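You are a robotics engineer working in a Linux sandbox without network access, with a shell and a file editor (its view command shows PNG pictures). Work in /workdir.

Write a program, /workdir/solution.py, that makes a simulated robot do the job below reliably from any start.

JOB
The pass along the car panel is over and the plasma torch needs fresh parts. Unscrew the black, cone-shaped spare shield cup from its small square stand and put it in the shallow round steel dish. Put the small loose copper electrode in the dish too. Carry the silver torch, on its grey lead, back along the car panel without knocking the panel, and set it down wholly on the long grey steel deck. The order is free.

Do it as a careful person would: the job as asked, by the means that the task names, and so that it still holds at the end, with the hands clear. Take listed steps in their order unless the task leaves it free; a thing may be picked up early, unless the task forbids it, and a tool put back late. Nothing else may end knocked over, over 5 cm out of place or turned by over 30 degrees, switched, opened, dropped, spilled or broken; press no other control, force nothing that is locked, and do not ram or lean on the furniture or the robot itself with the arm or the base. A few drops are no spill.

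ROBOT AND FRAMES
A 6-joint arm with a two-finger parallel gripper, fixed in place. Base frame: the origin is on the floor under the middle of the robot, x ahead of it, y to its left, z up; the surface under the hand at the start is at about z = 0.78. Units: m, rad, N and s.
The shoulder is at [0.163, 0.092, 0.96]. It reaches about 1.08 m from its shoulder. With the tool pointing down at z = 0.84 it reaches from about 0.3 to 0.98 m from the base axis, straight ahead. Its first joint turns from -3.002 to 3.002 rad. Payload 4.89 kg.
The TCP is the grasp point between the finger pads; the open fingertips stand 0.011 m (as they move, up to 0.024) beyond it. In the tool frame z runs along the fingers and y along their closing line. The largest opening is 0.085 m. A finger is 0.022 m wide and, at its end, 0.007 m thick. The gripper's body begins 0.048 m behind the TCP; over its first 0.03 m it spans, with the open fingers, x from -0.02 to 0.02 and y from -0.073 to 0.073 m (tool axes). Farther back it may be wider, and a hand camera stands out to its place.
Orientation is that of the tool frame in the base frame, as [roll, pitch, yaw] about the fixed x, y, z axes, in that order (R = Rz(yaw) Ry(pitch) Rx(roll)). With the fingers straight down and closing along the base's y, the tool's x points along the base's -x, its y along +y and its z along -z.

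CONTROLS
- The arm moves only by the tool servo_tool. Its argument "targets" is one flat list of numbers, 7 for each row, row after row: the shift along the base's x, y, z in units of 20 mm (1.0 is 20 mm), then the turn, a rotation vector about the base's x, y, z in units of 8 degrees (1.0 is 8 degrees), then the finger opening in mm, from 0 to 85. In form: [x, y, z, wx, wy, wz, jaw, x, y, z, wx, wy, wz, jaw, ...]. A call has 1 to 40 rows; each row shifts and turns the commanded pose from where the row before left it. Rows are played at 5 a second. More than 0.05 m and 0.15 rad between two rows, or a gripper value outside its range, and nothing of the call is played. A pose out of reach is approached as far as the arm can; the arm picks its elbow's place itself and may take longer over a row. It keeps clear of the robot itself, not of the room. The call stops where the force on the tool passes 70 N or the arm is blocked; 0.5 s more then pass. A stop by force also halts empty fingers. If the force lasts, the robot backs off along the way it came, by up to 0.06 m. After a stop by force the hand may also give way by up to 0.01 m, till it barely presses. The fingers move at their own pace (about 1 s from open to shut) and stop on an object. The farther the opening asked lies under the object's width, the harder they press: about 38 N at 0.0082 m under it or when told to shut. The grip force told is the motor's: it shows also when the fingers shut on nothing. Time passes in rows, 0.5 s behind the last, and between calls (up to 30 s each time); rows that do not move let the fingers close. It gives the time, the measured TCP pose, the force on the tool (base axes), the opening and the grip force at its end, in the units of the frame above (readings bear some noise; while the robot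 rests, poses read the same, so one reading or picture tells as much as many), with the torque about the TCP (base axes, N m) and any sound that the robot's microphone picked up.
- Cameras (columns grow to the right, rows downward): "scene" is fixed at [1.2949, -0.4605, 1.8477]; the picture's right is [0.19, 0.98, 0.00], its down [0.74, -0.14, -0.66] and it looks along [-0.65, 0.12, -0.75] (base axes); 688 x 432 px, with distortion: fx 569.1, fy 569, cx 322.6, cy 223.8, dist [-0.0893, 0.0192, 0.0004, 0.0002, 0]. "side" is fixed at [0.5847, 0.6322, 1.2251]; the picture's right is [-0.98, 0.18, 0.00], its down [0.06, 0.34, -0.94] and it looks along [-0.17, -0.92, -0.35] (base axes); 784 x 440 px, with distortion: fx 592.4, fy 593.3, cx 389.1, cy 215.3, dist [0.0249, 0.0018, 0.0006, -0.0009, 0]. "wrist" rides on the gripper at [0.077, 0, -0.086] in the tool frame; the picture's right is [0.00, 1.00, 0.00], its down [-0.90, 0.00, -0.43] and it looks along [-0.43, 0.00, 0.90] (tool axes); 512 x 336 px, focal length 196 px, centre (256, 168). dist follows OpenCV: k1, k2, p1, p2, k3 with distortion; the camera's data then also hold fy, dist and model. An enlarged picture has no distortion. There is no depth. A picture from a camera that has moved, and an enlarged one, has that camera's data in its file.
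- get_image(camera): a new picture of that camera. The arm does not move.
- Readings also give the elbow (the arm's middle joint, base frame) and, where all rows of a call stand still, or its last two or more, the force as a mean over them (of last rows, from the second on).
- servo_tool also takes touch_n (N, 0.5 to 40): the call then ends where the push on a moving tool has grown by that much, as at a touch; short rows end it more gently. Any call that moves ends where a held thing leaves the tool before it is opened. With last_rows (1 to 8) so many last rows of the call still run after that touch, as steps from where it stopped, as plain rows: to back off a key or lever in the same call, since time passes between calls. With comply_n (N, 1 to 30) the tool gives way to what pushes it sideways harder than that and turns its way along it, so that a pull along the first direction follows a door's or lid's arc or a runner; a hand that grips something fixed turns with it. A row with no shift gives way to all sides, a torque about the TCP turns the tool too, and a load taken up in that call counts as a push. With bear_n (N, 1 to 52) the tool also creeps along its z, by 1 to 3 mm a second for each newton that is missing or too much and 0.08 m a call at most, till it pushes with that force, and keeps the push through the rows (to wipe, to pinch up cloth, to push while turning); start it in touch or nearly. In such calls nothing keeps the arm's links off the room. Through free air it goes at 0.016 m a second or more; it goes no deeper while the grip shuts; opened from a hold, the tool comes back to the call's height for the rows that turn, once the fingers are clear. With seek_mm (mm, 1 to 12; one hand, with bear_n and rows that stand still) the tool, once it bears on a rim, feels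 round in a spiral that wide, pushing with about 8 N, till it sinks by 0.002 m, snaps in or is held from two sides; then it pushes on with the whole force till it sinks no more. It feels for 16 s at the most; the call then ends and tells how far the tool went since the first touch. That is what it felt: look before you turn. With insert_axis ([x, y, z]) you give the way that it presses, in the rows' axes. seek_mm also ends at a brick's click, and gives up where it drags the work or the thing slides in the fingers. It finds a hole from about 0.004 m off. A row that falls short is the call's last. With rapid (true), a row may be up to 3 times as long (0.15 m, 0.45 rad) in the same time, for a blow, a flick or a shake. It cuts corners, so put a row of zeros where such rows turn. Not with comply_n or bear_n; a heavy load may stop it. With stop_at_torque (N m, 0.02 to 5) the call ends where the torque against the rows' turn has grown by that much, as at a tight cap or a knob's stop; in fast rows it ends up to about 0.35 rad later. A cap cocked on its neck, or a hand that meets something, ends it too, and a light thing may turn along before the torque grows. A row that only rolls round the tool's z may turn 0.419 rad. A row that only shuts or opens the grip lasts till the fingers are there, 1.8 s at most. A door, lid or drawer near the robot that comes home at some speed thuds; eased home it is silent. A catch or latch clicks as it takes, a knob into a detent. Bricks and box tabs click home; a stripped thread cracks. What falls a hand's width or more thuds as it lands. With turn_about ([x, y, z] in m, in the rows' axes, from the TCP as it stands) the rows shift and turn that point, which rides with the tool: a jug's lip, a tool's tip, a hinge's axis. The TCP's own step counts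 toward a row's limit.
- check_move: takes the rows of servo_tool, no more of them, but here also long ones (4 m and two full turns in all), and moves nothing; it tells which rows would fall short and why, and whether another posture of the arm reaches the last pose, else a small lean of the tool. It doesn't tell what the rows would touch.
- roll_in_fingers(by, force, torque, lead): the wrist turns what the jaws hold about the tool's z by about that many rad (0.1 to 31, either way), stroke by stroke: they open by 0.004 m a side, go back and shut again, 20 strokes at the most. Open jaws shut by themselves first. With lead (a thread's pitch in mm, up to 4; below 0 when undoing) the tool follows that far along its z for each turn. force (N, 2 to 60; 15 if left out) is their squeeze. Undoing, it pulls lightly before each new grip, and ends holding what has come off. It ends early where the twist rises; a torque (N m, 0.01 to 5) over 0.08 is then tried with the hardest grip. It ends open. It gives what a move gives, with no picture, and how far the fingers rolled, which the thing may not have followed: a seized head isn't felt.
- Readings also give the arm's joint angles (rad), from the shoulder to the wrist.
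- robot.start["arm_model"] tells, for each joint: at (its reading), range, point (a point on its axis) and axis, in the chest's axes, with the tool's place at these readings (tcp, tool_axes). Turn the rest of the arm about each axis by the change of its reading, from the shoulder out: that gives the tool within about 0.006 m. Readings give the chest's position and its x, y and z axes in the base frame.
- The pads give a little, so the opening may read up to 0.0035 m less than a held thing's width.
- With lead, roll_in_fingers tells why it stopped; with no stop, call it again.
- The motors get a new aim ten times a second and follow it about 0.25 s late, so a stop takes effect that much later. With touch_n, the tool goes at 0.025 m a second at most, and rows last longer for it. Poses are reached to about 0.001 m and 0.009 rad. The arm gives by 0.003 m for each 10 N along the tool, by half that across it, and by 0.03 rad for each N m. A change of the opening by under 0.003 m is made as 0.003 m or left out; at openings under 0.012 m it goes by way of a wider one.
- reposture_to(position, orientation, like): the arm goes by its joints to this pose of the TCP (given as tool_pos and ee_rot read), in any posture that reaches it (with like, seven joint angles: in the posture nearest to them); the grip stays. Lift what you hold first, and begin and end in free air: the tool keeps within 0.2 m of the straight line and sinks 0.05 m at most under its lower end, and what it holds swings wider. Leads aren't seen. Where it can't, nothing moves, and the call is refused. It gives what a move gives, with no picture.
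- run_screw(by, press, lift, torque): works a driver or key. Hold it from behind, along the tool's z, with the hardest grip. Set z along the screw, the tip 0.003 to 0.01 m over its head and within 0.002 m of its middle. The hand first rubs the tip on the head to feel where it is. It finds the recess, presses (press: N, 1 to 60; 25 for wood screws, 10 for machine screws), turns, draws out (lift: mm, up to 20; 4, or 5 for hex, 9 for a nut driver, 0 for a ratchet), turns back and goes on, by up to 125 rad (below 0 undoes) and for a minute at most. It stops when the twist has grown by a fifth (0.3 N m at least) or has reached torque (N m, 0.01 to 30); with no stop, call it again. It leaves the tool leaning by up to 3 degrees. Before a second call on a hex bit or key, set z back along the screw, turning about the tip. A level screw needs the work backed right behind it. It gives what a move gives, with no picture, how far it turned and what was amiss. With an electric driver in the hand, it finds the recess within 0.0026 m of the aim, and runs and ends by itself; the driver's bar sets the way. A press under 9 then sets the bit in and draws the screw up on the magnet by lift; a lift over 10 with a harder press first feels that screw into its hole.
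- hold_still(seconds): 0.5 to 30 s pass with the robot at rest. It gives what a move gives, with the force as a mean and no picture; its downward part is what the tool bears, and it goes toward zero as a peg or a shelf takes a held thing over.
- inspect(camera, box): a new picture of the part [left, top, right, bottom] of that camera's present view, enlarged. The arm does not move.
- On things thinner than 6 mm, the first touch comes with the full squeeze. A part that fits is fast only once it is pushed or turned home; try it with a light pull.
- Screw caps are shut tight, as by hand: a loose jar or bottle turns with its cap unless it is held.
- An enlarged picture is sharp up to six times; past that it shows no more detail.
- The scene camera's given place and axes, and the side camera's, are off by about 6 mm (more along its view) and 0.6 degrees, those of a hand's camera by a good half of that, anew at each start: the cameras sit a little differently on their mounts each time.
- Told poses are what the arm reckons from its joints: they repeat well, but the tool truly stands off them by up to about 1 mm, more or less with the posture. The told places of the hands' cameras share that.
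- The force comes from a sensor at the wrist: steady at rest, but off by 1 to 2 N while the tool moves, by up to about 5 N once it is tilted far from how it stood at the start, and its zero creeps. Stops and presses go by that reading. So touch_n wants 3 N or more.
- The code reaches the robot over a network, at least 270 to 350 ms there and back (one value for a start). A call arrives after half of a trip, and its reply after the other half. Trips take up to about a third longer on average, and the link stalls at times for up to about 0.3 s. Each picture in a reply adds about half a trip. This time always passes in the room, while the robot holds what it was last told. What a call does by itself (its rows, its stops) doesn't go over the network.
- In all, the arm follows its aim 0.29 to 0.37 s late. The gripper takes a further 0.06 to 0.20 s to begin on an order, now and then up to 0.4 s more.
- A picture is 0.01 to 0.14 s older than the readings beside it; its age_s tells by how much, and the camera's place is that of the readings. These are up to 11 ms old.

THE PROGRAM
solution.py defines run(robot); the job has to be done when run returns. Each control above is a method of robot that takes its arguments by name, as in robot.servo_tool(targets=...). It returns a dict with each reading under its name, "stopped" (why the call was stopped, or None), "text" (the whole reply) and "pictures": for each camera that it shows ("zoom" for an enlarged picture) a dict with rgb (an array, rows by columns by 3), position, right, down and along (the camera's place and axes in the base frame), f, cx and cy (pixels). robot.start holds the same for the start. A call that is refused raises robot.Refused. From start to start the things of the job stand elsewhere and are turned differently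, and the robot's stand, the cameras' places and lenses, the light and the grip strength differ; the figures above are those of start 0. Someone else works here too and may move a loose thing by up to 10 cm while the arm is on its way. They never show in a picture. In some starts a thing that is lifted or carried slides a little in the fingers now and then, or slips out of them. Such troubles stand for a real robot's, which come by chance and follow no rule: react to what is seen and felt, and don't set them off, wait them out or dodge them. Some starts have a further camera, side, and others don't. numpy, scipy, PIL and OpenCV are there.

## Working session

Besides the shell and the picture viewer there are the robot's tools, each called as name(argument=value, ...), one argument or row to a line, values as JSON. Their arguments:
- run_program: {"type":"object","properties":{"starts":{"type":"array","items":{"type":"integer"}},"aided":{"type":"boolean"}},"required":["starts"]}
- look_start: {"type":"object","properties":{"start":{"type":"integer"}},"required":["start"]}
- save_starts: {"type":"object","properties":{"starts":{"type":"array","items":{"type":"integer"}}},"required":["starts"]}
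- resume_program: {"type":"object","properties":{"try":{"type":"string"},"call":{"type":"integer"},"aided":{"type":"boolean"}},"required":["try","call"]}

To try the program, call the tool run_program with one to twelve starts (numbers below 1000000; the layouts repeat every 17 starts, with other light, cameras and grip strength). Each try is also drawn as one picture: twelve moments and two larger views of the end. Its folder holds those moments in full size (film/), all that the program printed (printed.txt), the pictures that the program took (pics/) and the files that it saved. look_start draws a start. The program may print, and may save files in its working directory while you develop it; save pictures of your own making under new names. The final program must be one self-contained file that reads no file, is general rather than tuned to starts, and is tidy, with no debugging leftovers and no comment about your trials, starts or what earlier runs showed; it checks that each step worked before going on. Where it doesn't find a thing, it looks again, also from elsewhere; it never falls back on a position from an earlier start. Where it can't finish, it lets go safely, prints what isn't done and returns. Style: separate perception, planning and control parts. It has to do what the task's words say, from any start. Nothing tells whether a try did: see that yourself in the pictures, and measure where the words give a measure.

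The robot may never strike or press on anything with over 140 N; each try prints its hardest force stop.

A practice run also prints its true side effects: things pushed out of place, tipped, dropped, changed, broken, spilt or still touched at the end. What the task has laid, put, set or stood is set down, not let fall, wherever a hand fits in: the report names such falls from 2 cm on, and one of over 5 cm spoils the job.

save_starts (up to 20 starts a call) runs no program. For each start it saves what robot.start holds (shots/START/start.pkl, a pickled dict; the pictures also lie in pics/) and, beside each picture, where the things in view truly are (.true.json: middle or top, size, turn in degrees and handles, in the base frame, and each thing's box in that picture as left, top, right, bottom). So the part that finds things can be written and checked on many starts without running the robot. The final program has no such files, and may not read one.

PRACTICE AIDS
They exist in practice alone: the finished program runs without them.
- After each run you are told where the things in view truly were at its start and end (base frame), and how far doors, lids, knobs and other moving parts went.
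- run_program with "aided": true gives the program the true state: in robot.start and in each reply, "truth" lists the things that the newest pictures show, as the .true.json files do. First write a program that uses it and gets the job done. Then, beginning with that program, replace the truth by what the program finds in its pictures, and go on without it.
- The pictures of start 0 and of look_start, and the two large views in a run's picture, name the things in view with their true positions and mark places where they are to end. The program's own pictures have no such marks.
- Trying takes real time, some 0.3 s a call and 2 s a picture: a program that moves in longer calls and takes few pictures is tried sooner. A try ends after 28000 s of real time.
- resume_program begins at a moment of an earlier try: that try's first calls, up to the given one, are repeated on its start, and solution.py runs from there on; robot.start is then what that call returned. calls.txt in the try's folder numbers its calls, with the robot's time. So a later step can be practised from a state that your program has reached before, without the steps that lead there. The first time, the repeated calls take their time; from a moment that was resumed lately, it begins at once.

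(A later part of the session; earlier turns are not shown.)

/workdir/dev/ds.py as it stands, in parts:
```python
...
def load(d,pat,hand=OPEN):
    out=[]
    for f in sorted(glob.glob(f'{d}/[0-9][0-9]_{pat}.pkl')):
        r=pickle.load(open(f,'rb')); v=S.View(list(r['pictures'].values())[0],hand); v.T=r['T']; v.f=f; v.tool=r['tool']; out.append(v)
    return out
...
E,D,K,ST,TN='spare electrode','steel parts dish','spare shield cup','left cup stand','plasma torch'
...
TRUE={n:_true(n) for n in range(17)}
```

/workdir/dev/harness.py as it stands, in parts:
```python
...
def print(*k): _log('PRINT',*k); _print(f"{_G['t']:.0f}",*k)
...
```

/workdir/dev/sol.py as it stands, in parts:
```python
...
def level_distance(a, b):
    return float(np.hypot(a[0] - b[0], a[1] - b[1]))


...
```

```bash
cd /workdir; sed -n 200,420p runs/018_start34/log.txt | grep -v "^ *[0-9.]*    \. " | cut -c1-170 | head -90; echo ------; grep -n "comes_off" runs/018_start43/log.txt; awk '/comes_off/{f=1} f' runs/018_start43/log.txt | head -50 | cut -c1-200; ls runs/018_start34 runs/018_start34/film
```

```text
 297.5    pic 44 get_image
 300.4    pic 45 get_image
 303.2    pic 46 get_image
 305.7    pic 47 get_image
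 312.2    pic 48 get_image
 314.5    pic 49 get_image
 317.3    pic 50 get_image
 320.3    pic 51 get_image
 320.3   find_cup None 2.6s
 320.3 PRINT While trying to put the cup in the dish: the cup is not seen on the deck.
 320.3 let_go
 328.3 move_cup
 328.3 locate_cup
 328.3 search cup
 328.3    pic 52 get_image
 328.3   find_cup None 0.5s
 336.8    pic 53 get_image
 340.3    pic 54 get_image
 340.3   find_cup None 1.0s
 345.2    pic 55 get_image
 348.3    pic 56 get_image
 351.2    pic 57 get_image
 353.6    pic 58 get_image
 360.2    pic 59 get_image
 362.5    pic 60 get_image
 365.4    pic 61 get_image
 368.2    pic 62 get_image
 368.2   find_cup None 2.4s
 368.2 PRINT While trying to put the cup in the dish: the cup is not seen on the deck.
 368.2 let_go
 376.1 move_torch
 383.5    pic 63 get_image
 386.9    pic 64 get_image
 386.9   find_dish (0.049,0.170,0.0000) a0 s0.62 err7.5 [true (0.042,0.168,0.8010) y-135.0 t0] 0.2s
 386.9   find_stand (0.246,0.176,0.0000) a46 s0.82 err6.5 [true (0.240,0.174,0.7970) y137.0 t0] 0.1s
 386.9   find_clutter (293, 4) 0.0s
 386.9 check_torch
 394.6    pic 65 get_image
 396.7    pic 66 get_image
 396.7   find_torch (0.351,-0.526,0.0000) a43 s0.65 err5.7 [true (0.350,-0.500,0.8710) y133.0 t90] 2.3s
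 403.1    pic 67 get_image
 403.1   find_block (0.346,-0.521,0.9620) a43 s0.83 err3.6 [true (0.350,-0.500,0.8710) y133.0 t90] 0.0s
 408.1   plan_torch_route (0.321,-0.476,0.0180) (0.322,-0.351,0.0180) (0.324,-0.196,0.0180) (0.324,-0.166,0.0560) (0.385,-0.055,0.0560) (0.446,0.079,0.0560) (0.447,0.164,
 408.1 grip_torch
 411.7    pic 68 get_image
 411.7   find_block (0.347,-0.522,0.9585) a43 s0.76 err2.9 [true (0.350,-0.500,0.8710) y133.0 t90] 1.2s
 415.0    pic 69 get_image
 415.0   find_block (0.346,-0.521,0.9757) a42 s0.75 err1.6 [true (0.349,-0.500,0.8880) y133.0 t90] 1.0s
 419.6    pic 70 get_image
 419.6   find_block (0.319,-0.475,0.9776) a44 s0.72 err3.3 [true (0.322,-0.451,0.8900) y134.0 t89] 1.0s
 427.3    pic 71 get_image
 427.3   find_block (0.320,-0.350,0.9762) a43 s0.78 err3.2 [true (0.322,-0.326,0.8890) y133.0 t89] 1.0s
 435.9    pic 72 get_image
 435.9   find_block (0.322,-0.196,0.9758) a43 s0.87 err4.3 [true (0.325,-0.171,0.8890) y133.0 t89] 1.0s
 440.3    pic 73 get_image
 440.3   find_block (0.322,-0.166,1.0119) a43 s0.88 err6.2 [true (0.325,-0.140,0.9270) y133.0 t87] 1.0s
 447.9    pic 74 get_image
 447.9   find_block (0.381,-0.055,1.0129) a41 s0.78 err3.3 [true (0.384,-0.031,0.9270) y131.0 t89] 1.0s
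 456.3    pic 75 get_image
 456.3   find_block (0.445,0.077,1.0090) a43 s0.85 err4.8 [true (0.445,0.102,0.9230) y132.0 t88] 1.1s
 462.3    pic 76 get_image
 462.3   find_block (0.446,0.162,1.0123) a43 s0.83 err5.4 [true (0.448,0.189,0.9270) y132.0 t88] 1.1s
 462.3 set_torch_down
 485.0 check_torch
 490.2    pic 77 get_image
 492.2    pic 78 get_image
 492.2   find_torch (0.435,0.150,0.0000) a30 s0.58 err4.5 [true (0.439,0.175,0.8720) y122.0 t90] 2.4s
 492.2 check_dish
 501.0    pic 79 get_image
 501.0   find_dish (0.044,0.165,0.0000) a0 s0.63 err3.7 [true (0.042,0.168,0.8010) y-135.0 t0] 0.0s
 501.0    pic 80 inspect
 501.0   find_cup None 0.8s
 501.0   find_electrode (0.077,0.180,0.7990) a-18 s0.90 err4.4 [true (0.074,0.184,0.7990) y-107.0 t2] 0.0s
 506.4    pic 81 get_image
 506.4   find_dish (0.045,0.170,0.0000) a0 s0.63 err3.6 [true (0.042,0.168,0.8010) y-135.0 t0] 0.0s
 506.4    pic 82 inspect
 506.4   find_cup None 0.6s
 506.4 move_cup
 506.4 locate_cup
 506.4 search cup
 509.3    pic 83 get_image
 509.3   find_cup (0.059,0.344,0.8000) lying-109 s0.42 err14.9 [true (0.073,0.339,0.7970) y66.0 t109] 0.6s
 514.1    pic 84 inspect
 514.1   find_cup (0.077,0.346,0.8000) lying-141 s0.50 err7.8 [true (0.073,0.339,0.7970) y66.0 t109] 0.2s
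 520.8    pic 85 inspect
 520.8   find_cup None 0.1s
 520.8 search cup
 523.0    pic 86 get_image
 523.0   find_cup (0.070,0.346,0.8000) lying-142 s0.51 err7.2 [true (0.073,0.339,0.7970) y66.0 t109] 0.5s
 531.6    pic 87 inspect
------
97: 146.0 comes_off
 146.0 comes_off
 147.8    . 4  (0.322,0.071,0.8484) h-68 [0.0, 0.8, -0.9] tz 0.01 gap 0.05 35.9 
 149.2    . 3  (0.322,0.071,0.8482) h-68 [0.09, 0.51, -1.09] tz 0.01 gap 0.05 36.0 
 150.8    . 3  (0.322,0.070,0.8725) h-68 [-0.2, 0.3, -1.2] tz -0.01 gap 0.05 35.6 
 152.4    . 4  (0.286,0.086,0.8706) h-68 [0.0, 0.0, -0.9] tz 0.01 gap 0.05 36.3 
 152.4    pic 18 get_image
 152.4   find_stand (0.317,0.073,0.0000) a46 s0.56 err5.3 [true (0.322,0.070,0.7970) y135.0 t0] 0.0s
 152.4 put_in_dish
 152.4   plan_drop (0.202,0.196,0.8235) h-68 0.0s
 154.7    . 4  (0.286,0.086,0.9000) h-68 [-0.2, 0.2, -0.9] tz 0.0 gap 0.05 36.0 
 156.5    . 5  (0.252,0.123,0.8997) h-68 [-0.3, 0.2, 0.7] tz 0.04 gap 0.0339 1.3 ['stopped in row 5: the held thing left the tool; the commanded pose is now the measured one']
 156.5 PRINT While trying to put the cup in the dish: the hand stopped in row 5: the held thing left the tool; the commanded pose is now the measured one.
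 156.5 let_go
 161.5    . 32 {'touch_n': 5} (0.252,0.123,0.8457) h-68 [-0.5, 0.3, 1.5] tz 0.02 gap 0.0 27.2 ["stopped in row 21: the force on the tool changed by as much as was asked; the commanded pose now lies on
 163.3    . 3  (0.252,0.123,0.8461) h-68 [-0.35, -0.08, 1.53] tz 0.02 gap 0.0161 0.0 
 165.2    . 5  (0.252,0.123,0.9192) h-68 [0.1, 1.2, -0.5] tz 0.0 gap 0.0161 0.0 
 167.7    . 3  (0.252,0.123,0.9191) h-68 [0.0, 1.05, -0.2] tz 0.0 gap 0.0851 0.1 
 167.7 move_cup
 167.7 locate_cup
 167.7 search cup
 169.2    . 3  (0.252,0.123,1.0010) h-68 [-0.3, 0.4, -0.2] tz 0.0 gap 0.0851 0.1 
 169.2    pic 19 get_image
 169.2   find_cup None 0.5s
 172.1    . 5  (0.252,0.123,1.1400) h-68 [-0.3, 0.9, -0.6] tz 0.0 gap 0.0851 0.0 
 174.8    . 9  (0.422,0.154,1.1397) h-135 [-0.5, 0.3, -0.8] tz -0.01 gap 0.0851 0.0 
 174.8    pic 20 get_image
 178.2    . 10  (0.153,0.155,1.1389) h-135 [-0.4, 0.4, -0.5] tz -0.01 gap 0.0851 0.1 
 178.2    pic 21 get_image
 178.2   find_cup None 1.0s
 181.1    . 3  (0.094,0.156,1.1392) h-135 [0.2, 1.0, -0.1] tz 0.0 gap 0.0851 0.2 
 182.8    . 4  (0.092,0.154,1.0398) h-135 [-0.1, 0.0, 0.1] tz 0.03 gap 0.0851 0.0 
 182.8    pic 22 get_image
 185.6    . 7  (0.273,0.155,1.0398) h-135 [-0.6, 1.1, -0.3] tz -0.01 gap 0.0851 0.0 
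 185.6    pic 23 get_image
 188.6    . 7  (0.453,0.155,1.0408) h-135 [-0.1, 0.6, 0.5] tz -0.02 gap 0.0851 0.1 
 188.6    pic 24 get_image
 190.8    . 4  (0.547,0.112,1.0407) h-135 [-1.3, 0.3, -1.0] tz 0.0 gap 0.0851 0.1 
 190.8    pic 25 get_image
 197.2    . 25  (0.523,0.162,1.0398) h45 [0.2, 0.4, 0.2] tz 0.0 gap 0.0851 0.1 
 197.2    pic 26 get_image
 199.4    . 4  (0.452,0.224,1.0405) h45 [0.2, -0.5, 0.1] tz -0.01 gap 0.0851 0.1 
 199.4    pic 27 get_image
 202.3    . 7  (0.273,0.225,1.0396) h45 [0.2, 0.3, -0.3] tz 0.01 gap 0.0851 0.1 
 202.3    pic 28 get_image
 205.1    . 7  (0.092,0.225,1.0407) h45 [0.4, 0.4, -0.3] tz 0.01 gap 0.0851 0.1 
 205.1    pic 29 get_image
 205.1   find_cup None 2.5s
 205.1 PRINT While trying to put the cup in the dish: the cup is not seen on the deck.
 205.1 let_go
 209.5    . 3  (0.093,0.225,1.0403) h45 [0.62, 0.41, -0.12] tz 0.0 gap 0.0851 0.0 
runs/018_start34:
01_p.pkl
02_p.pkl
03_p.pkl
04_p.pkl
05_p.pkl
06_p.pkl
07_p.pkl
08_p.pkl
09_p.pkl
100_p.pkl
101_p.pkl
102_p.pkl
103_p.pkl
104_p.pkl
105_p.pkl
106_p.pkl
107_p.pkl
108_p.pkl
109_p.pkl
10_p.pkl
110_p.pkl
111_p.pkl
112_p.pkl
113_p.pkl
114_p.pkl
115_p.pkl
116_p.pkl
117_p.pkl
118_p.pkl
119_p.pkl
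11_p.pkl
120_p.pkl
121_p.pkl
122_p.pkl
123_p.pkl
124_p.pkl
125_p.pkl
126_p.pkl
127_p.pkl
128_p.pkl
129_p.pkl
12_p.pkl
130_p.pkl
131_p.pkl
132_p.pkl
133_p.pkl
134_p.pkl
135_p.pkl
136_p.pkl
137_p.pkl
138_p.pkl
139_p.pkl
13_p.pkl
140_p.pkl
141_p.pkl
142_p.pkl
143_p.pkl
144_p.pkl
145_p.pkl
146_p.pkl
147_p.pkl
148_p.pkl
149_p.pkl
14_p.pkl
150_p.pkl
151_p.pkl
152_p.pkl
153_p.pkl
154_p.pkl
155_p.pkl
156_p.pkl
157_p.pkl
158_p.pkl
159_p.pkl
15_p.pkl
160_p.pkl
161_p.pkl
16_p.pkl
17_p.pkl
18_p.pkl
19_p.pkl
20_p.pkl
21_p.pkl
22_p.pkl
23_p.pkl
24_p.pkl
25_p.pkl
26_p.pkl
27_p.pkl
28_p.pkl
29_p.pkl
30_p.pkl
31_p.pkl
32_p.pkl
33_p.pkl
34_p.pkl
35_p.pkl
36_p.pkl
37_p.pkl
38_p.pkl
39_p.pkl
40_p.pkl
41_p.pkl
42_p.pkl
43_p.pkl
44_p.pkl
45_p.pkl
46_p.pkl
47_p.pkl
48_p.pkl
49_p.pkl
50_p.pkl
51_p.pkl
52_p.pkl
53_p.pkl
54_p.pkl
55_p.pkl
56_p.pkl
57_p.pkl
58_p.pkl
59_p.pkl
60_p.pkl
61_p.pkl
62_p.pkl
63_p.pkl
64_p.pkl
65_p.pkl
66_p.pkl
67_p.pkl
68_p.pkl
69_p.pkl
70_p.pkl
71_p.pkl
72_p.pkl
73_p.pkl
74_p.pkl
75_p.pkl
76_p.pkl
77_p.pkl
78_p.pkl
79_p.pkl
80_p.pkl
81_p.pkl
82_p.pkl
83_p.pkl
84_p.pkl
85_p.pkl
86_p.pkl
87_p.pkl
88_p.pkl
89_p.pkl
90_p.pkl
91_p.pkl
92_p.pkl
93_p.pkl
94_p.pkl
95_p.pkl
96_p.pkl
97_p.pkl
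98_p.pkl
99_p.pkl
calls.txt
film
film.png
log.txt
pics
printed.txt
solution.py

runs/018_start34/film:
00_0s.png
01_51s.png
02_87s.png
03_113s.png
04_164s.png
05_230s.png
06_325s.png
07_456s.png
08_631s.png
09_744s.png
10_869s.png
11_979s.png
```

```bash
cd /workdir; cat dev/ds.py dev/ed.py; ls dev; grep -l "left the tool" runs/*/log.txt | while read f; do echo $f; grep "left the tool" $f | grep -v PRINT | cut -c1-140; done
```

```text
import glob,pickle,sys,os,numpy as np,importlib.util,time
def build():
    src=''.join(open(f).read() for f in sorted(glob.glob('/workdir/src/[a-z]_*.py')))
    open('/workdir/dev/sol.py','w').write(src)
build(); sys.path.insert(0,'/workdir/dev')
import sol as S, cv2
from PIL import Image
RUNS=[d for d in sorted(glob.glob('/workdir/runs/01[12]_*')) if not d.endswith('011_start7')]
OPEN,NARROW,CUPH=(0.09,0.5,0.24),(0.06,0.06,0.24),(0.08,-0.13,0.22)
def load(d,pat,hand=OPEN):
    out=[]
    for f in sorted(glob.glob(f'{d}/[0-9][0-9]_{pat}.pkl')):
        r=pickle.load(open(f,'rb')); v=S.View(list(r['pictures'].values())[0],hand); v.T=r['T']; v.f=f; v.tool=r['tool']; out.append(v)
    return out
def C(v,n): return np.array(v.T[n]['centre'])
E,D,K,ST,TN='spare electrode','steel parts dish','spare shield cup','left cup stand','plasma torch'
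def tile(ims,cols,out='/workdir/dev/a.png'):
    h=max(i.shape[0] for i in ims); w=max(i.shape[1] for i in ims)
    W=np.zeros((h*((len(ims)+cols-1)//cols),w*cols,3),np.uint8)
    for j,i in enumerate(ims):
        i=np.clip(i,0,255).astype(np.uint8); i=np.dstack([i]*3) if i.ndim==2 else i
        W[(j//cols)*h:(j//cols)*h+i.shape[0],(j%cols)*w:(j%cols)*w+i.shape[1]]=i
    Image.fromarray(W).save(out)
U=S.direction(-np.pi/4); V=S.direction(np.pi/4)
def origin(d):
    return C(load(d,'sweep')[0],TN)*[1,1,0]+[0.3327-0.227,-0.0353+0.636,0]
def deck(d):
    return S.Deck(origin(d)-.008*U+.187*V,-np.pi/4)
def sweeps():
    for d in sorted(glob.glob('/workdir/runs/01[1-9]_*')+glob.glob('/workdir/runs/0[2-9]*')):
        if d.endswith('011_start7') or not glob.glob(d+'/0[1-5]_*.pkl'): continue
        fs=sorted(glob.glob(d+'/[0-9][0-9]_sweep.pkl')) or sorted(glob.glob(d+'/0[1-5]_p.pkl' if int(d.split('runs/')[1][:3])<18 else d+'/0[1-6]_p.pkl'))
        vs=[]
        for f in fs:
            r=pickle.load(open(f,'rb')); v=S.View(list(r['pictures'].values())[0],OPEN); v.T=r['T']; vs.append(v)
        n=int(d.split('start')[1])%17
        T={t['name']:t for t in TRUE[n]}
        yield d,vs,np.array(T[TN]['centre'])*[1,1,0]+[0.1057,0.6007,0]
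import json
def _true(n):
    out=[]
    for f in glob.glob(f'/workdir/shots/{n}/pics/*.true.json'):
        j=json.load(open(f)); out+= j if isinstance(j,list) else j.get('things',[])
    return out
TRUE={n:_true(n) for n in range(17)}
def sub(f,a,b):
    f='/workdir/src/'+f; s=open(f).read(); assert s.count(a)==1,(f,a,s.count(a))
    open(f,'w').write(s.replace(a,b))
def between(f,a,b,new):
    f='/workdir/src/'+f; s=open(f).read(); i=s.index(a); j=s.index(b,i) if b else len(s)
    open(f,'w').write(s[:i]+new+s[j:])
a.png
b.png
ds.py
ed.py
geo.py
harness.py
lay.py
m_scene0.png
m_scene1.png
m_wrist0.png
m_wrist1.png
mk.sh
mont.py
sol.py
summ.py
t_cl.py
t_cop.py
t_cup.py
t_cup2.py
t_deck.py
t_deck2.py
t_deck3.py
t_deck4.py
t_deck5.py
t_dish.py
t_dish2.py
t_el.py
t_t.py
t_tf.py
t_tf2.py
t_tm.py
t_torch10.py
t_torch9.py
x1.py
x2.py
x3.py
xlib.py
runs/013_start5/log.txt
 149.7    . 29 {'touch_n': 4} (0.197,0.187,0.8601) h-74 [-0.7, -0.5, 0.9] tz 0.03 gap 0.0318 2.3 ['stopped in row 14: the held thing left th
runs/015_start7/log.txt
  74.0    . 5  (0.262,0.209,0.8604) h158 [-1.0, -0.1, -0.5] tz 0.0 gap 0.0 18.1 ['stopped in row 5: the held thing left the tool; the comman
 111.6    . 17 {'touch_n': 4} (0.230,0.334,0.8357) h163 [-0.5, 0.2, 0.6] tz -0.03 gap 0.0 21.5 ['stopped in row 9: the held thing left the t
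runs/018_start34/log.txt
 173.2    . 5  (0.154,0.180,0.8718) h-35 [0.6, 0.1, 0.0] tz 0.0 gap 0.0372 1.1 ['stopped in row 5: the held thing left the tool; the command
runs/018_start43/log.txt
 156.5    . 5  (0.252,0.123,0.8997) h-68 [-0.3, 0.2, 0.7] tz 0.04 gap 0.0339 1.3 ['stopped in row 5: the held thing left the tool; the comma
```

```bash
cd /workdir; cat > dev/show.py <<'E'
import sys,pickle,numpy as np,cv2
from PIL import Image
d=sys.argv[1]; ns=[int(x) for x in sys.argv[2].split(',')]; cols=int(sys.argv[3]) if len(sys.argv)>3 else 3
ims=[]
for n in ns:
    r=pickle.load(open(f'/workdir/runs/{d}/{n:02d}_p.pkl','rb')); im=np.array(list(r['pictures'].values())[0]['rgb']).astype(np.uint8)
    im=cv2.resize(im,(512,336),interpolation=cv2.INTER_AREA); cv2.putText(im,str(n),(5,20),0,0.7,(255,255,0),2); ims.append(im)
W=np.zeros((336*((len(ims)+cols-1)//cols),512*cols,3),np.uint8)
for j,i in enumerate(ims): W[(j//cols)*336:(j//cols+1)*336,(j%cols)*512:(j%cols+1)*512]=i
Image.fromarray(W).save('/workdir/dev/a.png')
E
python3 dev/show.py 018_start34 19,21,22,29,83,84,85,87,88; cp dev/a.png dev/b.png; python3 dev/show.py 018_start43 18,19,20,21,22,23,24,27,28; tail -12 runs/018_start34/printed.txt; awk '/comes_off/{f=1} f' runs/013_start5/log.txt | head -40 | cut -c1-200
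```

```text
173 While trying to put the cup in the dish: the hand stopped in row 5: the held thing left the tool; the commanded pose is now the measured one.
225 While trying to put the cup in the dish: the cup is not seen on the deck.
272 While trying to put the cup in the dish: the cup is not seen on the deck.
320 While trying to put the cup in the dish: the cup is not seen on the deck.
368 While trying to put the cup in the dish: the cup is not seen on the deck.
592 While trying to put the cup in the dish: the cup does not stay in place.
684 While trying to put the cup in the dish: the cup does not stay in place.
776 While trying to put the cup in the dish: the cup does not stay in place.
869 While trying to put the cup in the dish: the cup does not stay in place.
961 While trying to put the cup in the dish: the cup does not stay in place.
979 Not done: put the cup in the dish
 127.4 comes_off
 129.2    . 4  (0.308,0.069,0.8485) h-74 [0.1, 0.2, -1.4] tz 0.01 gap 0.0497 42.6 
 130.8    . 3  (0.308,0.069,0.8484) h-74 [-0.05, 0.05, -1.45] tz 0.02 gap 0.0497 42.3 
 132.4    . 3  (0.308,0.069,0.8711) h-74 [0.0, 0.1, -1.2] tz 0.02 gap 0.0497 42.7 
 134.2    . 4  (0.273,0.089,0.8716) h-74 [0.1, -0.3, -1.2] tz 0.04 gap 0.0497 42.1 
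 134.2    pic 12 get_image
 134.2   find_stand (0.309,0.070,0.0000) a46 s0.55 err1.0 [true (0.309,0.069,0.7970) y135.0 t0] 0.0s
 134.2 put_in_dish
 134.2   plan_drop (0.202,0.186,0.8235) h-74 0.0s
 136.6    . 4  (0.273,0.089,0.9004) h-74 [0.0, -0.1, -1.6] tz 0.04 gap 0.0497 42.5 
 138.5    . 5  (0.239,0.126,0.8992) h-74 [-0.3, -0.1, -1.5] tz 0.04 gap 0.0497 41.7 
 140.5    . 5  (0.205,0.162,0.8995) h-74 [0.2, -0.7, -1.4] tz 0.01 gap 0.0497 42.5 
 142.5    . 5  (0.170,0.199,0.8990) h-74 [0.2, -0.3, -1.3] tz 0.01 gap 0.0497 42.3 
 143.9    . 2  (0.163,0.207,0.8995) h-74 [0.2, -0.2, -1.4] tz 0.01 gap 0.0497 42.4 
 143.9    pic 13 get_image
 143.9   find_dish (0.196,0.187,0.0000) a0 s0.58 err3.1 [true (0.199,0.189,0.8010) y135.0 t0] 0.0s
 143.9   plan_drop (0.196,0.187,0.8235) h-74 0.0s
 146.2    . 4  (0.196,0.188,0.9001) h-74 [-0.4, -0.2, -1.2] tz 0.04 gap 0.0497 42.7 
 149.7    . 29 {'touch_n': 4} (0.197,0.187,0.8601) h-74 [-0.7, -0.5, 0.9] tz 0.03 gap 0.0318 2.3 ['stopped in row 14: the held thing left the tool; the commanded pose is']
 151.7    . 3  (0.196,0.188,0.8601) h-74 [0.36, 0.02, 0.54] tz 0.04 gap 0.0476 0.2 
 154.1    . 7  (0.196,0.187,0.9602) h-74 [0.0, 0.0, -0.5] tz 0.03 gap 0.0476 0.1 
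 156.3    . 3  (0.196,0.187,0.9600) h-74 [-0.08, -0.05, -0.43] tz 0.03 gap 0.0851 0.0 
 156.3 check_dish
 157.4    . 1  (0.161,0.206,0.9596) h-74 [-0.2, 0.2, 0.1] tz 0.01 gap 0.0851 0.1 
 157.4    pic 14 get_image
 157.4   find_dish (0.200,0.188,0.0000) a0 s0.59 err1.4 [true (0.199,0.189,0.8010) y135.0 t0] 0.0s
 157.4    pic 15 inspect
 157.4   find_cup (0.199,0.186,0.8230) up s0.67 err2.8 [true (0.197,0.187,0.8310) y3.0 t0] 0.5s
 157.4   find_electrode None 0.0s
 162.7    . 13  (0.220,0.223,0.9600) h-164 [-0.4, 0.1, -0.1] tz 0.03 gap 0.0851 0.0 
 162.7    pic 16 get_image
 162.7   find_dish (0.195,0.188,0.0000) a0 s0.56 err3.5 [true (0.199,0.189,0.8010) y135.0 t0] 0.0s
 162.7    pic 17 inspect
 162.7   find_electrode (0.296,0.088,0.8080) a-22 s0.16 err249.5 [true (0.508,0.220,0.7850) y179.0 t2] 0.0s
 162.7 move_torch
 165.9    . 5  (0.219,0.224,1.1404) h-164 [0.0, -0.1, -0.2] tz 0.01 gap 0.0851 0.1 
 168.2    . 6  (0.423,0.148,1.1397) h-135 [-0.1, 0.4, 0.1] tz 0.04 gap 0.0851 0.0 
 168.2    pic 18 get_image
 171.2    . 7  (0.153,0.150,1.1400) h-136 [0.3, 0.2, 0.3] tz 0.06 gap 0.0851 0.1 
 171.2    pic 19 get_image
```

View /workdir/dev/b.png

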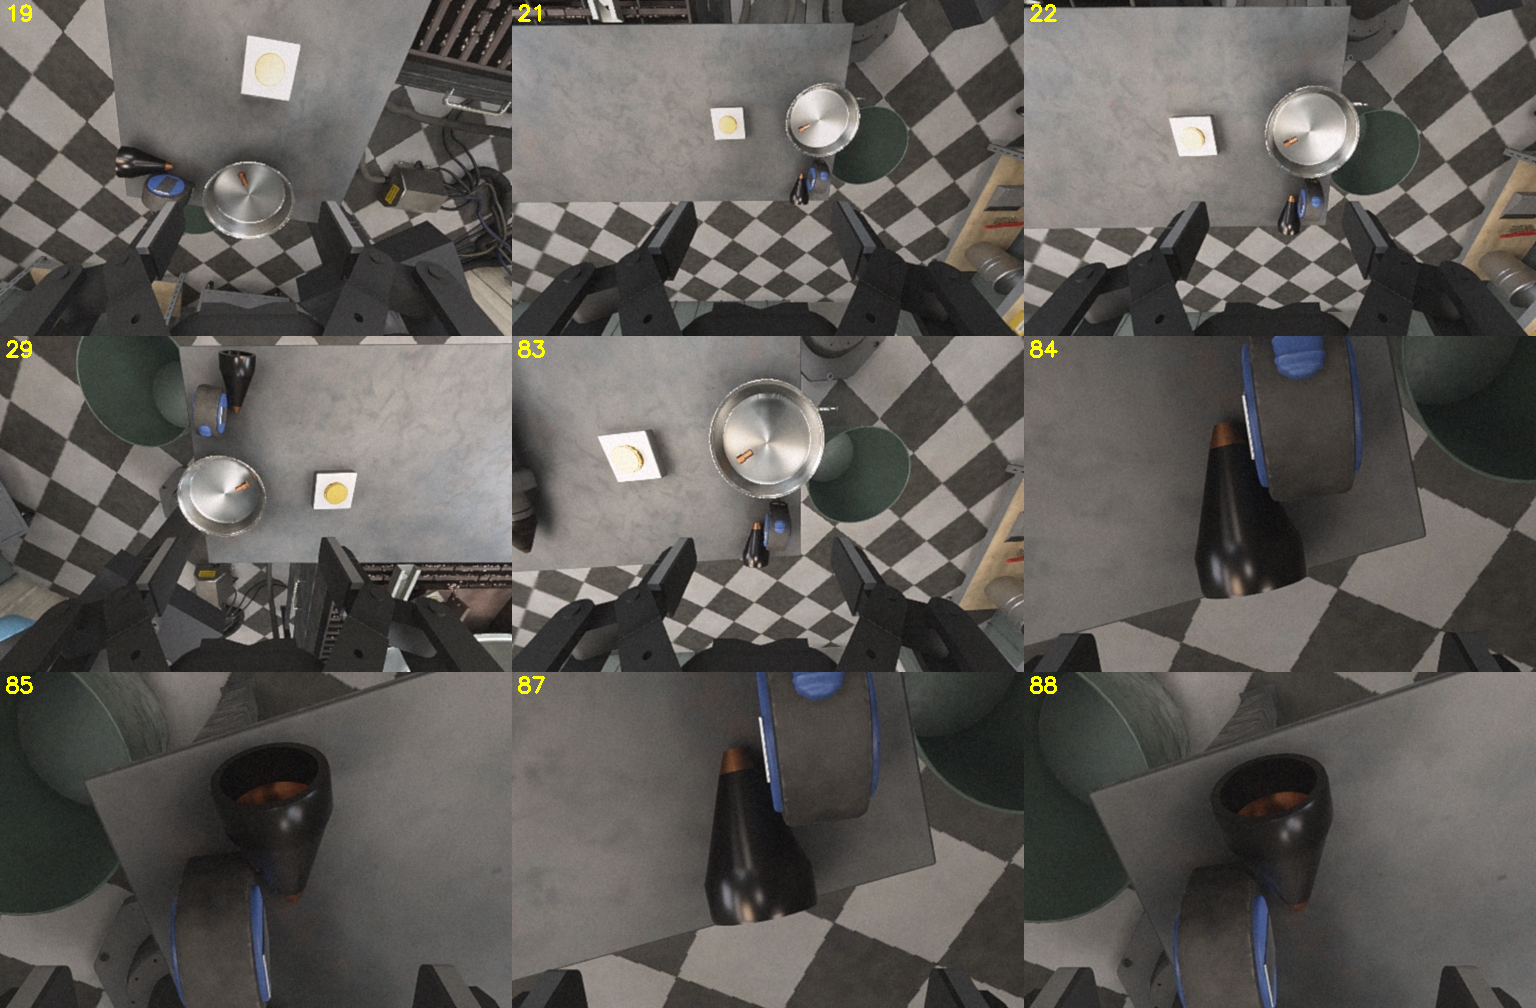

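View /workdir/dev/a.png

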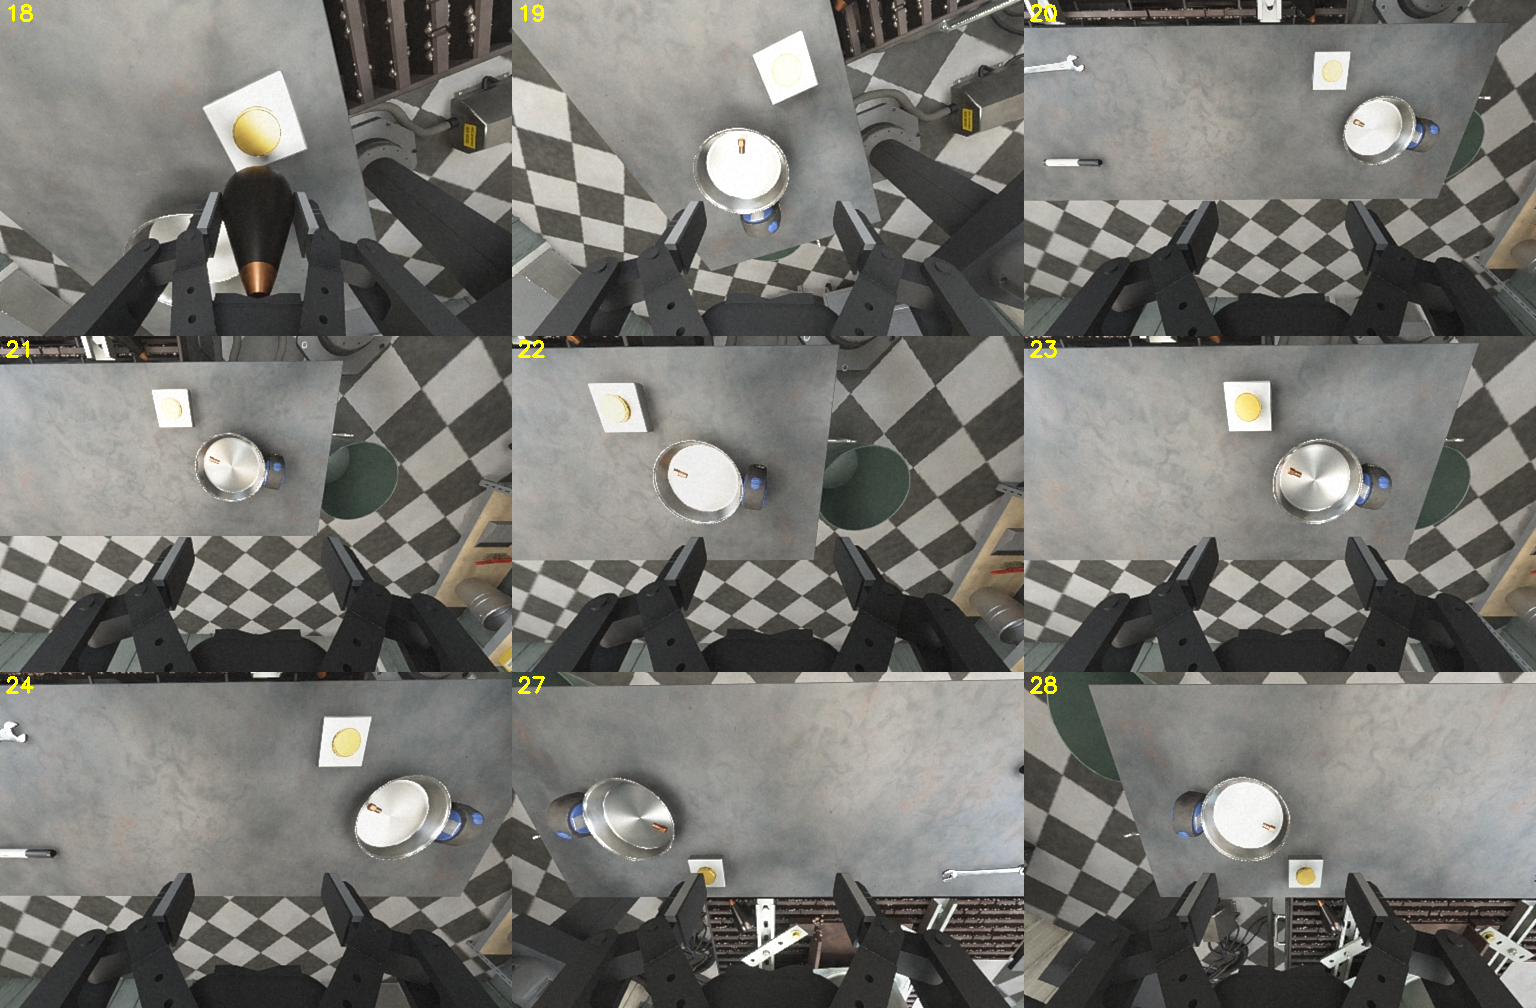

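View /workdir/runs/018_start43/film.png

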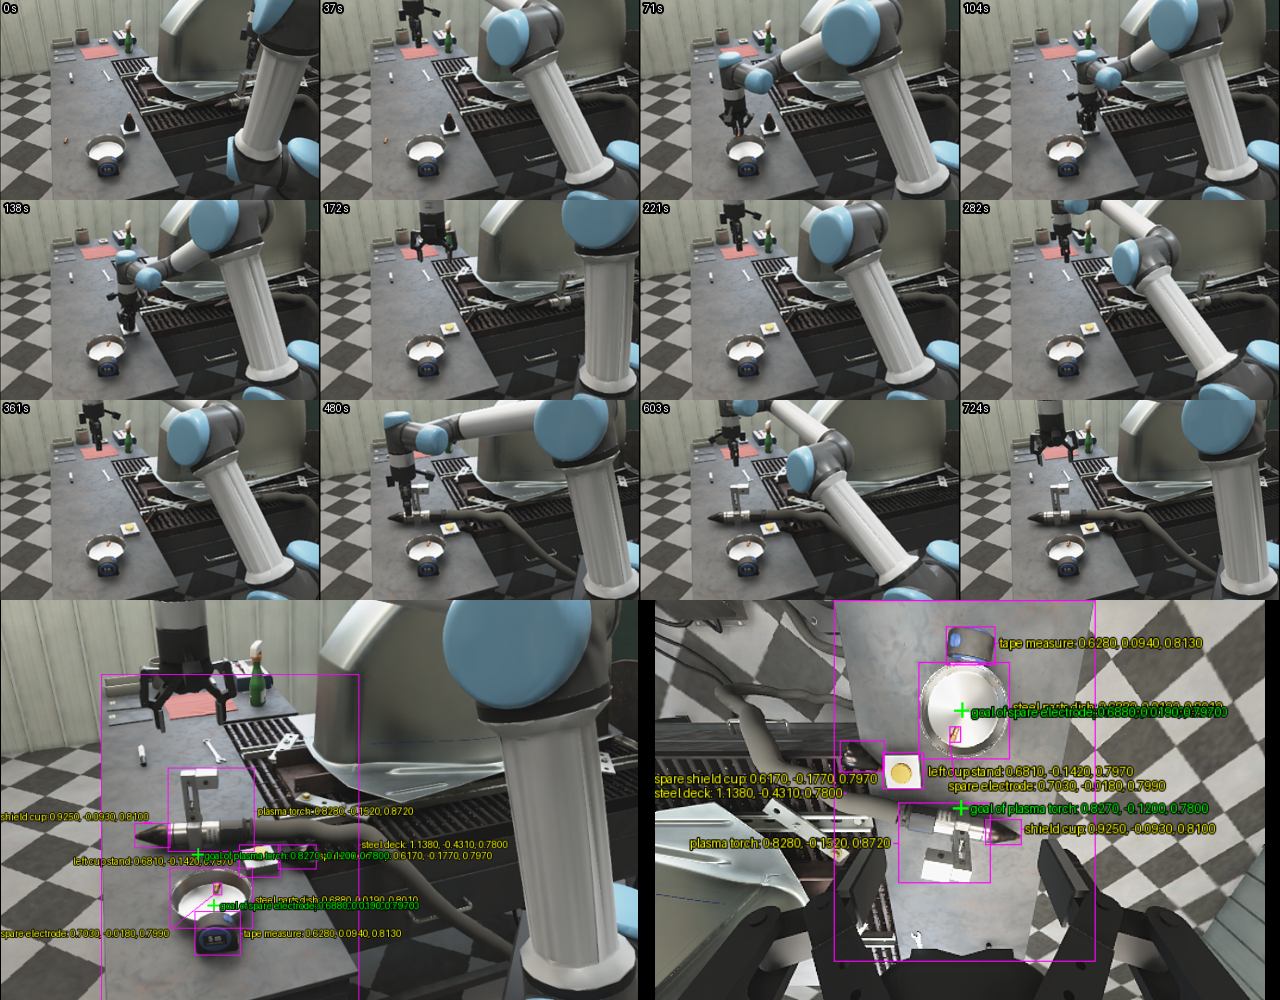

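```bash
cd /workdir; python3 - <<'E'
import pickle,glob,numpy as np
for d in ('018_start43','018_start34'):
    last=None
    for n in range(1,170):
        try: r=pickle.load(open(f'runs/{d}/{n:02d}_p.pkl','rb'))
        except: break
        t=r['T'].get('spare shield cup')
        s=str({k:t[k] for k in t if k!='box'}) if t else None
        if t and (last is None or np.abs(np.array(t['centre'])-last).max()>0.002): print(d,n,s[:260]); last=np.array(t['centre'])
E
grep -n "" runs/018_start34/calls.txt | sed -n 75,90p | cut -c1-150
```

```text
018_start43 1 {'name': 'spare shield cup', 'centre': [0.681, -0.144, 0.84], 'size': [0.05, 0.049, 0.074], 'yaw': 135.0, 'tilt': 0, 'foot_top_z': [0.802, 0.877]}
018_start43 17 {'name': 'spare shield cup', 'centre': [0.681, -0.142, 0.841], 'size': [0.05, 0.049, 0.074], 'yaw': 62.0, 'tilt': 0, 'foot_top_z': [0.804, 0.878]}
018_start43 18 {'name': 'spare shield cup', 'centre': [0.666, -0.106, 0.879], 'size': [0.05, 0.049, 0.074], 'yaw': -5.0, 'tilt': 0, 'foot_top_z': [0.841, 0.916]}
018_start43 19 {'name': 'spare shield cup', 'centre': [0.642, -0.263, 0.797], 'size': [0.05, 0.049, 0.074], 'yaw': -29.0, 'tilt': 110, 'foot_top_z': [0.752, 0.842]}
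018_start43 75 {'name': 'spare shield cup', 'centre': [0.644, -0.261, 0.797], 'size': [0.05, 0.049, 0.074], 'yaw': -33.0, 'tilt': 108, 'foot_top_z': [0.752, 0.842]}
018_start43 76 {'name': 'spare shield cup', 'centre': [0.648, -0.253, 0.797], 'size': [0.05, 0.049, 0.074], 'yaw': -46.0, 'tilt': 111, 'foot_top_z': [0.752, 0.842]}
018_start43 77 {'name': 'spare shield cup', 'centre': [0.617, -0.177, 0.797], 'size': [0.05, 0.049, 0.074], 'yaw': -69.0, 'tilt': 108, 'foot_top_z': [0.753, 0.842]}
018_start34 1 {'name': 'spare shield cup', 'centre': [0.624, -0.083, 0.84], 'size': [0.05, 0.049, 0.074], 'yaw': 135.0, 'tilt': 0, 'foot_top_z': [0.802, 0.877]}
018_start34 18 {'name': 'spare shield cup', 'centre': [0.607, -0.046, 0.877], 'size': [0.05, 0.049, 0.074], 'yaw': -7.0, 'tilt': 0, 'foot_top_z': [0.84, 0.915]}
018_start34 19 {'name': 'spare shield cup', 'centre': [0.624, 0.153, 0.797], 'size': [0.05, 0.049, 0.074], 'yaw': 66.0, 'tilt': 109, 'foot_top_z': [0.758, 0.836]}
75:75 171.1 s servo_tool
76:76 173.2 s servo_tool
77:77 178.7 s servo_tool
78:78 180.7 s servo_tool
79:79 183.3 s servo_tool
80:80 185.9 s servo_tool
81:81 187.5 s servo_tool
82:82 187.8 s get_image
83:83 190.6 s servo_tool
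84:84 194.4 s servo_tool
85:85 194.7 s get_image
86:86 197.9 s servo_tool
87:87 198.2 s get_image
88:88 200.8 s servo_tool
89:89 202.6 s servo_tool
90:90 202.9 s get_image
```

```bash
cd /workdir/dev; python3 - <<'E'
from ds import *
for n in (0,9,5):
    T={t['name']:t for t in TRUE[n]}
    o=np.array(T[TN]['centre'])*[1,1,0]+[0.1057,0.6007,0]
    print(n)
    for k,t in T.items():
        c=np.array(t.get('centre',t.get('top',[0,0,0])))-o
        print(f"  {k:24s} u{c@U:.3f} v{c@V:.3f} z{c[2]:.3f}",t.get('size'),t.get('yaw'),t.get('foot_top_z'))
for n in range(17):
    T={t['name']:t for t in TRUE[n]}
    o=np.array(T[TN]['centre'])*[1,1,0]+[0.1057,0.6007,0]
    f=lambda k:(lambda c:f'({c@U:.3f},{c@V:.3f})')(np.array(T[k]['centre'])-o) if k in T else '-'
    print(n,'dish',f(D),'stand',f(ST),'el',f(E),'tape',f('tape measure'),'d %.3f'%S.level_distance(T[D]['centre'],T[ST]['centre']))
E
cd /workdir; python3 - <<'E'
import pickle,numpy as np,cv2
from PIL import Image
ims=[]
for n,(x,y) in ((27,(228,235)),(28,(100,250)),(24,(270,10)),(21,(90,10)),(20,(250,10)),(26,(150,240))):
    r=pickle.load(open(f'runs/018_start43/{n:02d}_p.pkl','rb')); im=np.array(list(r['pictures'].values())[0]['rgb']).astype(np.uint8)
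    p=list(r['pictures'].values())[0]; d=np.array([0.642,-0.263,0.797])-p['position']; z=d@p['along']; x=int(p['cx']+p['f']*(d@p['right'])/z); y=int(p['cy']+p['f']*(d@p['down'])/z)
    im=np.pad(im,((80,80),(80,80),(0,0))); ims.append(cv2.resize(im[y+80-45:y+80+45,x+80-60:x+80+60],(480,360),interpolation=cv2.INTER_CUBIC))
Image.fromarray(np.vstack([np.hstack(ims[:3]),np.hstack(ims[3:])])).save('dev/a.png')
E
for f in runs/01[3-8]*/log.txt; do awk -v f=$f '/comes_off/{on=1;g=""} /check_dish/{if(on&&g!="")print f,g; on=0} on&&/gap/{for(i=1;i<=NF;i++) if($i=="gap"&&$(i+1)!=l){l=$(i+1); if(l<0.052)g=g" "l}}' $f; done | cut -c1-100
```

```text
0
  left cup stand           u0.240 v0.172 z0.797 [0.07, 0.07, 0.034] 135.0 [0.78, 0.814]
  spare shield cup         u0.240 v0.172 z0.840 [0.05, 0.049, 0.074] 135.0 [0.802, 0.877]
  steel parts dish         u0.042 v0.168 z0.801 [0.15, 0.146, 0.042] -135.0 [0.78, 0.822]
  spare electrode          u0.472 v0.173 z0.785 [0.013, 0.024, 0.011] -92.0 [0.779, 0.791]
  plasma torch             u0.350 v-0.500 z0.871 [0.059, 0.182, 0.222] 133.0 [0.78, 0.962]
  steel deck               u0.850 v0.190 z0.780 [1.7, 0.38] 135.0 None
  near right strap nut     u0.441 v-0.166 z0.812 [0.02, 0.017, 0.008] 135.0 [0.807, 0.816]
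  near right strap         u0.461 v-0.148 z0.805 None None None
  shield cup               u0.353 v-0.386 z0.809 [0.05, 0.049, 0.074] 133.0 [0.785, 0.833]
9
  left cup stand           u0.323 v0.069 z0.797 [0.07, 0.07, 0.034] 135.0 [0.78, 0.814]
  spare shield cup         u0.323 v0.069 z0.840 [0.05, 0.049, 0.074] 135.0 [0.802, 0.877]
  steel parts dish         u0.213 v0.189 z0.801 [0.15, 0.146, 0.042] 135.0 [0.78, 0.822]
  spare electrode          u0.341 v0.331 z0.785 [0.013, 0.024, 0.011] -160.0 [0.779, 0.791]
  plasma torch             u0.350 v-0.500 z0.871 [0.059, 0.182, 0.222] 133.0 [0.78, 0.962]
  steel deck               u0.849 v0.189 z0.780 [1.7, 0.38] 135.0 None
  shield cup               u0.353 v-0.388 z0.809 [0.05, 0.049, 0.074] 133.0 [0.785, 0.833]
5
  left cup stand           u0.308 v0.070 z0.797 [0.07, 0.07, 0.034] 135.0 [0.78, 0.814]
  spare shield cup         u0.308 v0.070 z0.840 [0.05, 0.049, 0.074] 135.0 [0.802, 0.877]
  steel parts dish         u0.199 v0.189 z0.801 [0.15, 0.146, 0.042] 135.0 [0.78, 0.822]
  spare electrode          u0.508 v0.220 z0.785 [0.013, 0.024, 0.011] 179.0 [0.779, 0.791]
  plasma torch             u0.350 v-0.500 z0.871 [0.059, 0.182, 0.222] 133.0 [0.78, 0.962]
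  steel deck               u0.849 v0.189 z0.780 [1.7, 0.38] 135.0 None
  tape measure             u0.103 v0.200 z0.813 [0.072, 0.032, 0.067] -145.0 [0.78, 0.847]
0 dish (0.042,0.168) stand (0.240,0.172) el (0.472,0.173) tape - d 0.198
1 dish (0.245,0.319) stand (0.240,0.184) el (0.465,0.189) tape (0.035,0.314) d 0.134
2 dish (0.269,0.307) stand (0.320,0.070) el (0.394,0.325) tape - d 0.243
3 dish (0.279,0.330) stand (0.240,0.098) el (0.457,0.115) tape - d 0.235
4 dish (0.130,0.324) stand (0.240,0.205) el (0.272,0.288) tape - d 0.162
5 dish (0.199,0.189) stand (0.308,0.070) el (0.508,0.220) tape (0.103,0.200) d 0.162
6 dish (0.238,0.251) stand (0.240,0.103) el (0.066,0.362) tape (0.034,0.232) d 0.148
7 dish (0.199,0.324) stand (0.240,0.036) el (0.275,0.114) tape (0.035,0.165) d 0.291
8 dish (0.222,0.190) stand (0.332,0.070) el (0.408,0.264) tape (0.127,0.199) d 0.163
9 dish (0.213,0.189) stand (0.323,0.069) el (0.341,0.331) tape - d 0.163
10 dish (0.129,0.222) stand (0.240,0.102) el (0.253,0.371) tape - d 0.163
11 dish (0.130,0.316) stand (0.240,0.196) el (0.451,0.163) tape (0.035,0.326) d 0.162
12 dish (0.163,0.190) stand (0.273,0.070) el (0.264,0.271) tape - d 0.163
13 dish (0.207,0.229) stand (0.280,0.070) el (0.397,0.292) tape (0.075,0.200) d 0.175
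14 dish (0.170,0.330) stand (0.240,0.193) el (0.383,0.368) tape (0.035,0.324) d 0.153
15 dish (0.175,0.190) stand (0.285,0.069) el (0.305,0.265) tape (0.080,0.199) d 0.163
16 dish (0.156,0.306) stand (0.239,0.106) el (0.105,0.184) tape - d 0.216
runs/013_start0/log.txt  0.0495
runs/013_start20/log.txt  0.05
runs/013_start5/log.txt  0.0497 0.0318 0.0476
runs/013_start9/log.txt  0.0499
runs/014_start0/log.txt  0.0495
runs/014_start16/log.txt  0.05
runs/014_start18/log.txt  0.0488
runs/014_start19/log.txt  0.0497
runs/014_start20/log.txt  0.05
runs/014_start22/log.txt  0.0497 0.0491
runs/014_start23/log.txt  0.0502
runs/014_start24/log.txt  0.0492 0.0488
runs/014_start5/log.txt  0.0497
runs/014_start7/log.txt  0.0488 0.0316 0.048
runs/015_start22/log.txt  0.05 0.0497
runs/015_start26/log.txt  0.05
runs/015_start27/log.txt  0.0499
runs/015_start29/log.txt  0.05
runs/015_start30/log.txt  0.0496
runs/015_start31/log.txt  0.0488
runs/015_start32/log.txt  0.05
runs/015_start33/log.txt  0.05
runs/015_start5/log.txt  0.0497
runs/015_start7/log.txt  0.0492
runs/015_start9/log.txt  0.0499
runs/018_start28/log.txt  0.0488
runs/018_start34/log.txt  0.0496 0.0372 0.0 0.016 0.036 0.0356 0.036 0.0364
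runs/018_start35/log.txt  0.0492
runs/018_start36/log.txt  0.0491
runs/018_start37/log.txt  0.05
runs/018_start38/log.txt  0.0492
runs/018_start39/log.txt  0.05 0.0496
runs/018_start40/log.txt  0.0499
runs/018_start41/log.txt  0.0488
runs/018_start42/log.txt  0.0493
runs/018_start43/log.txt  0.05 0.0339 0.0 0.0161 0.036 0.0357 0.036 0.0364 0.036
runs/018_start45/log.txt  0.0488
```

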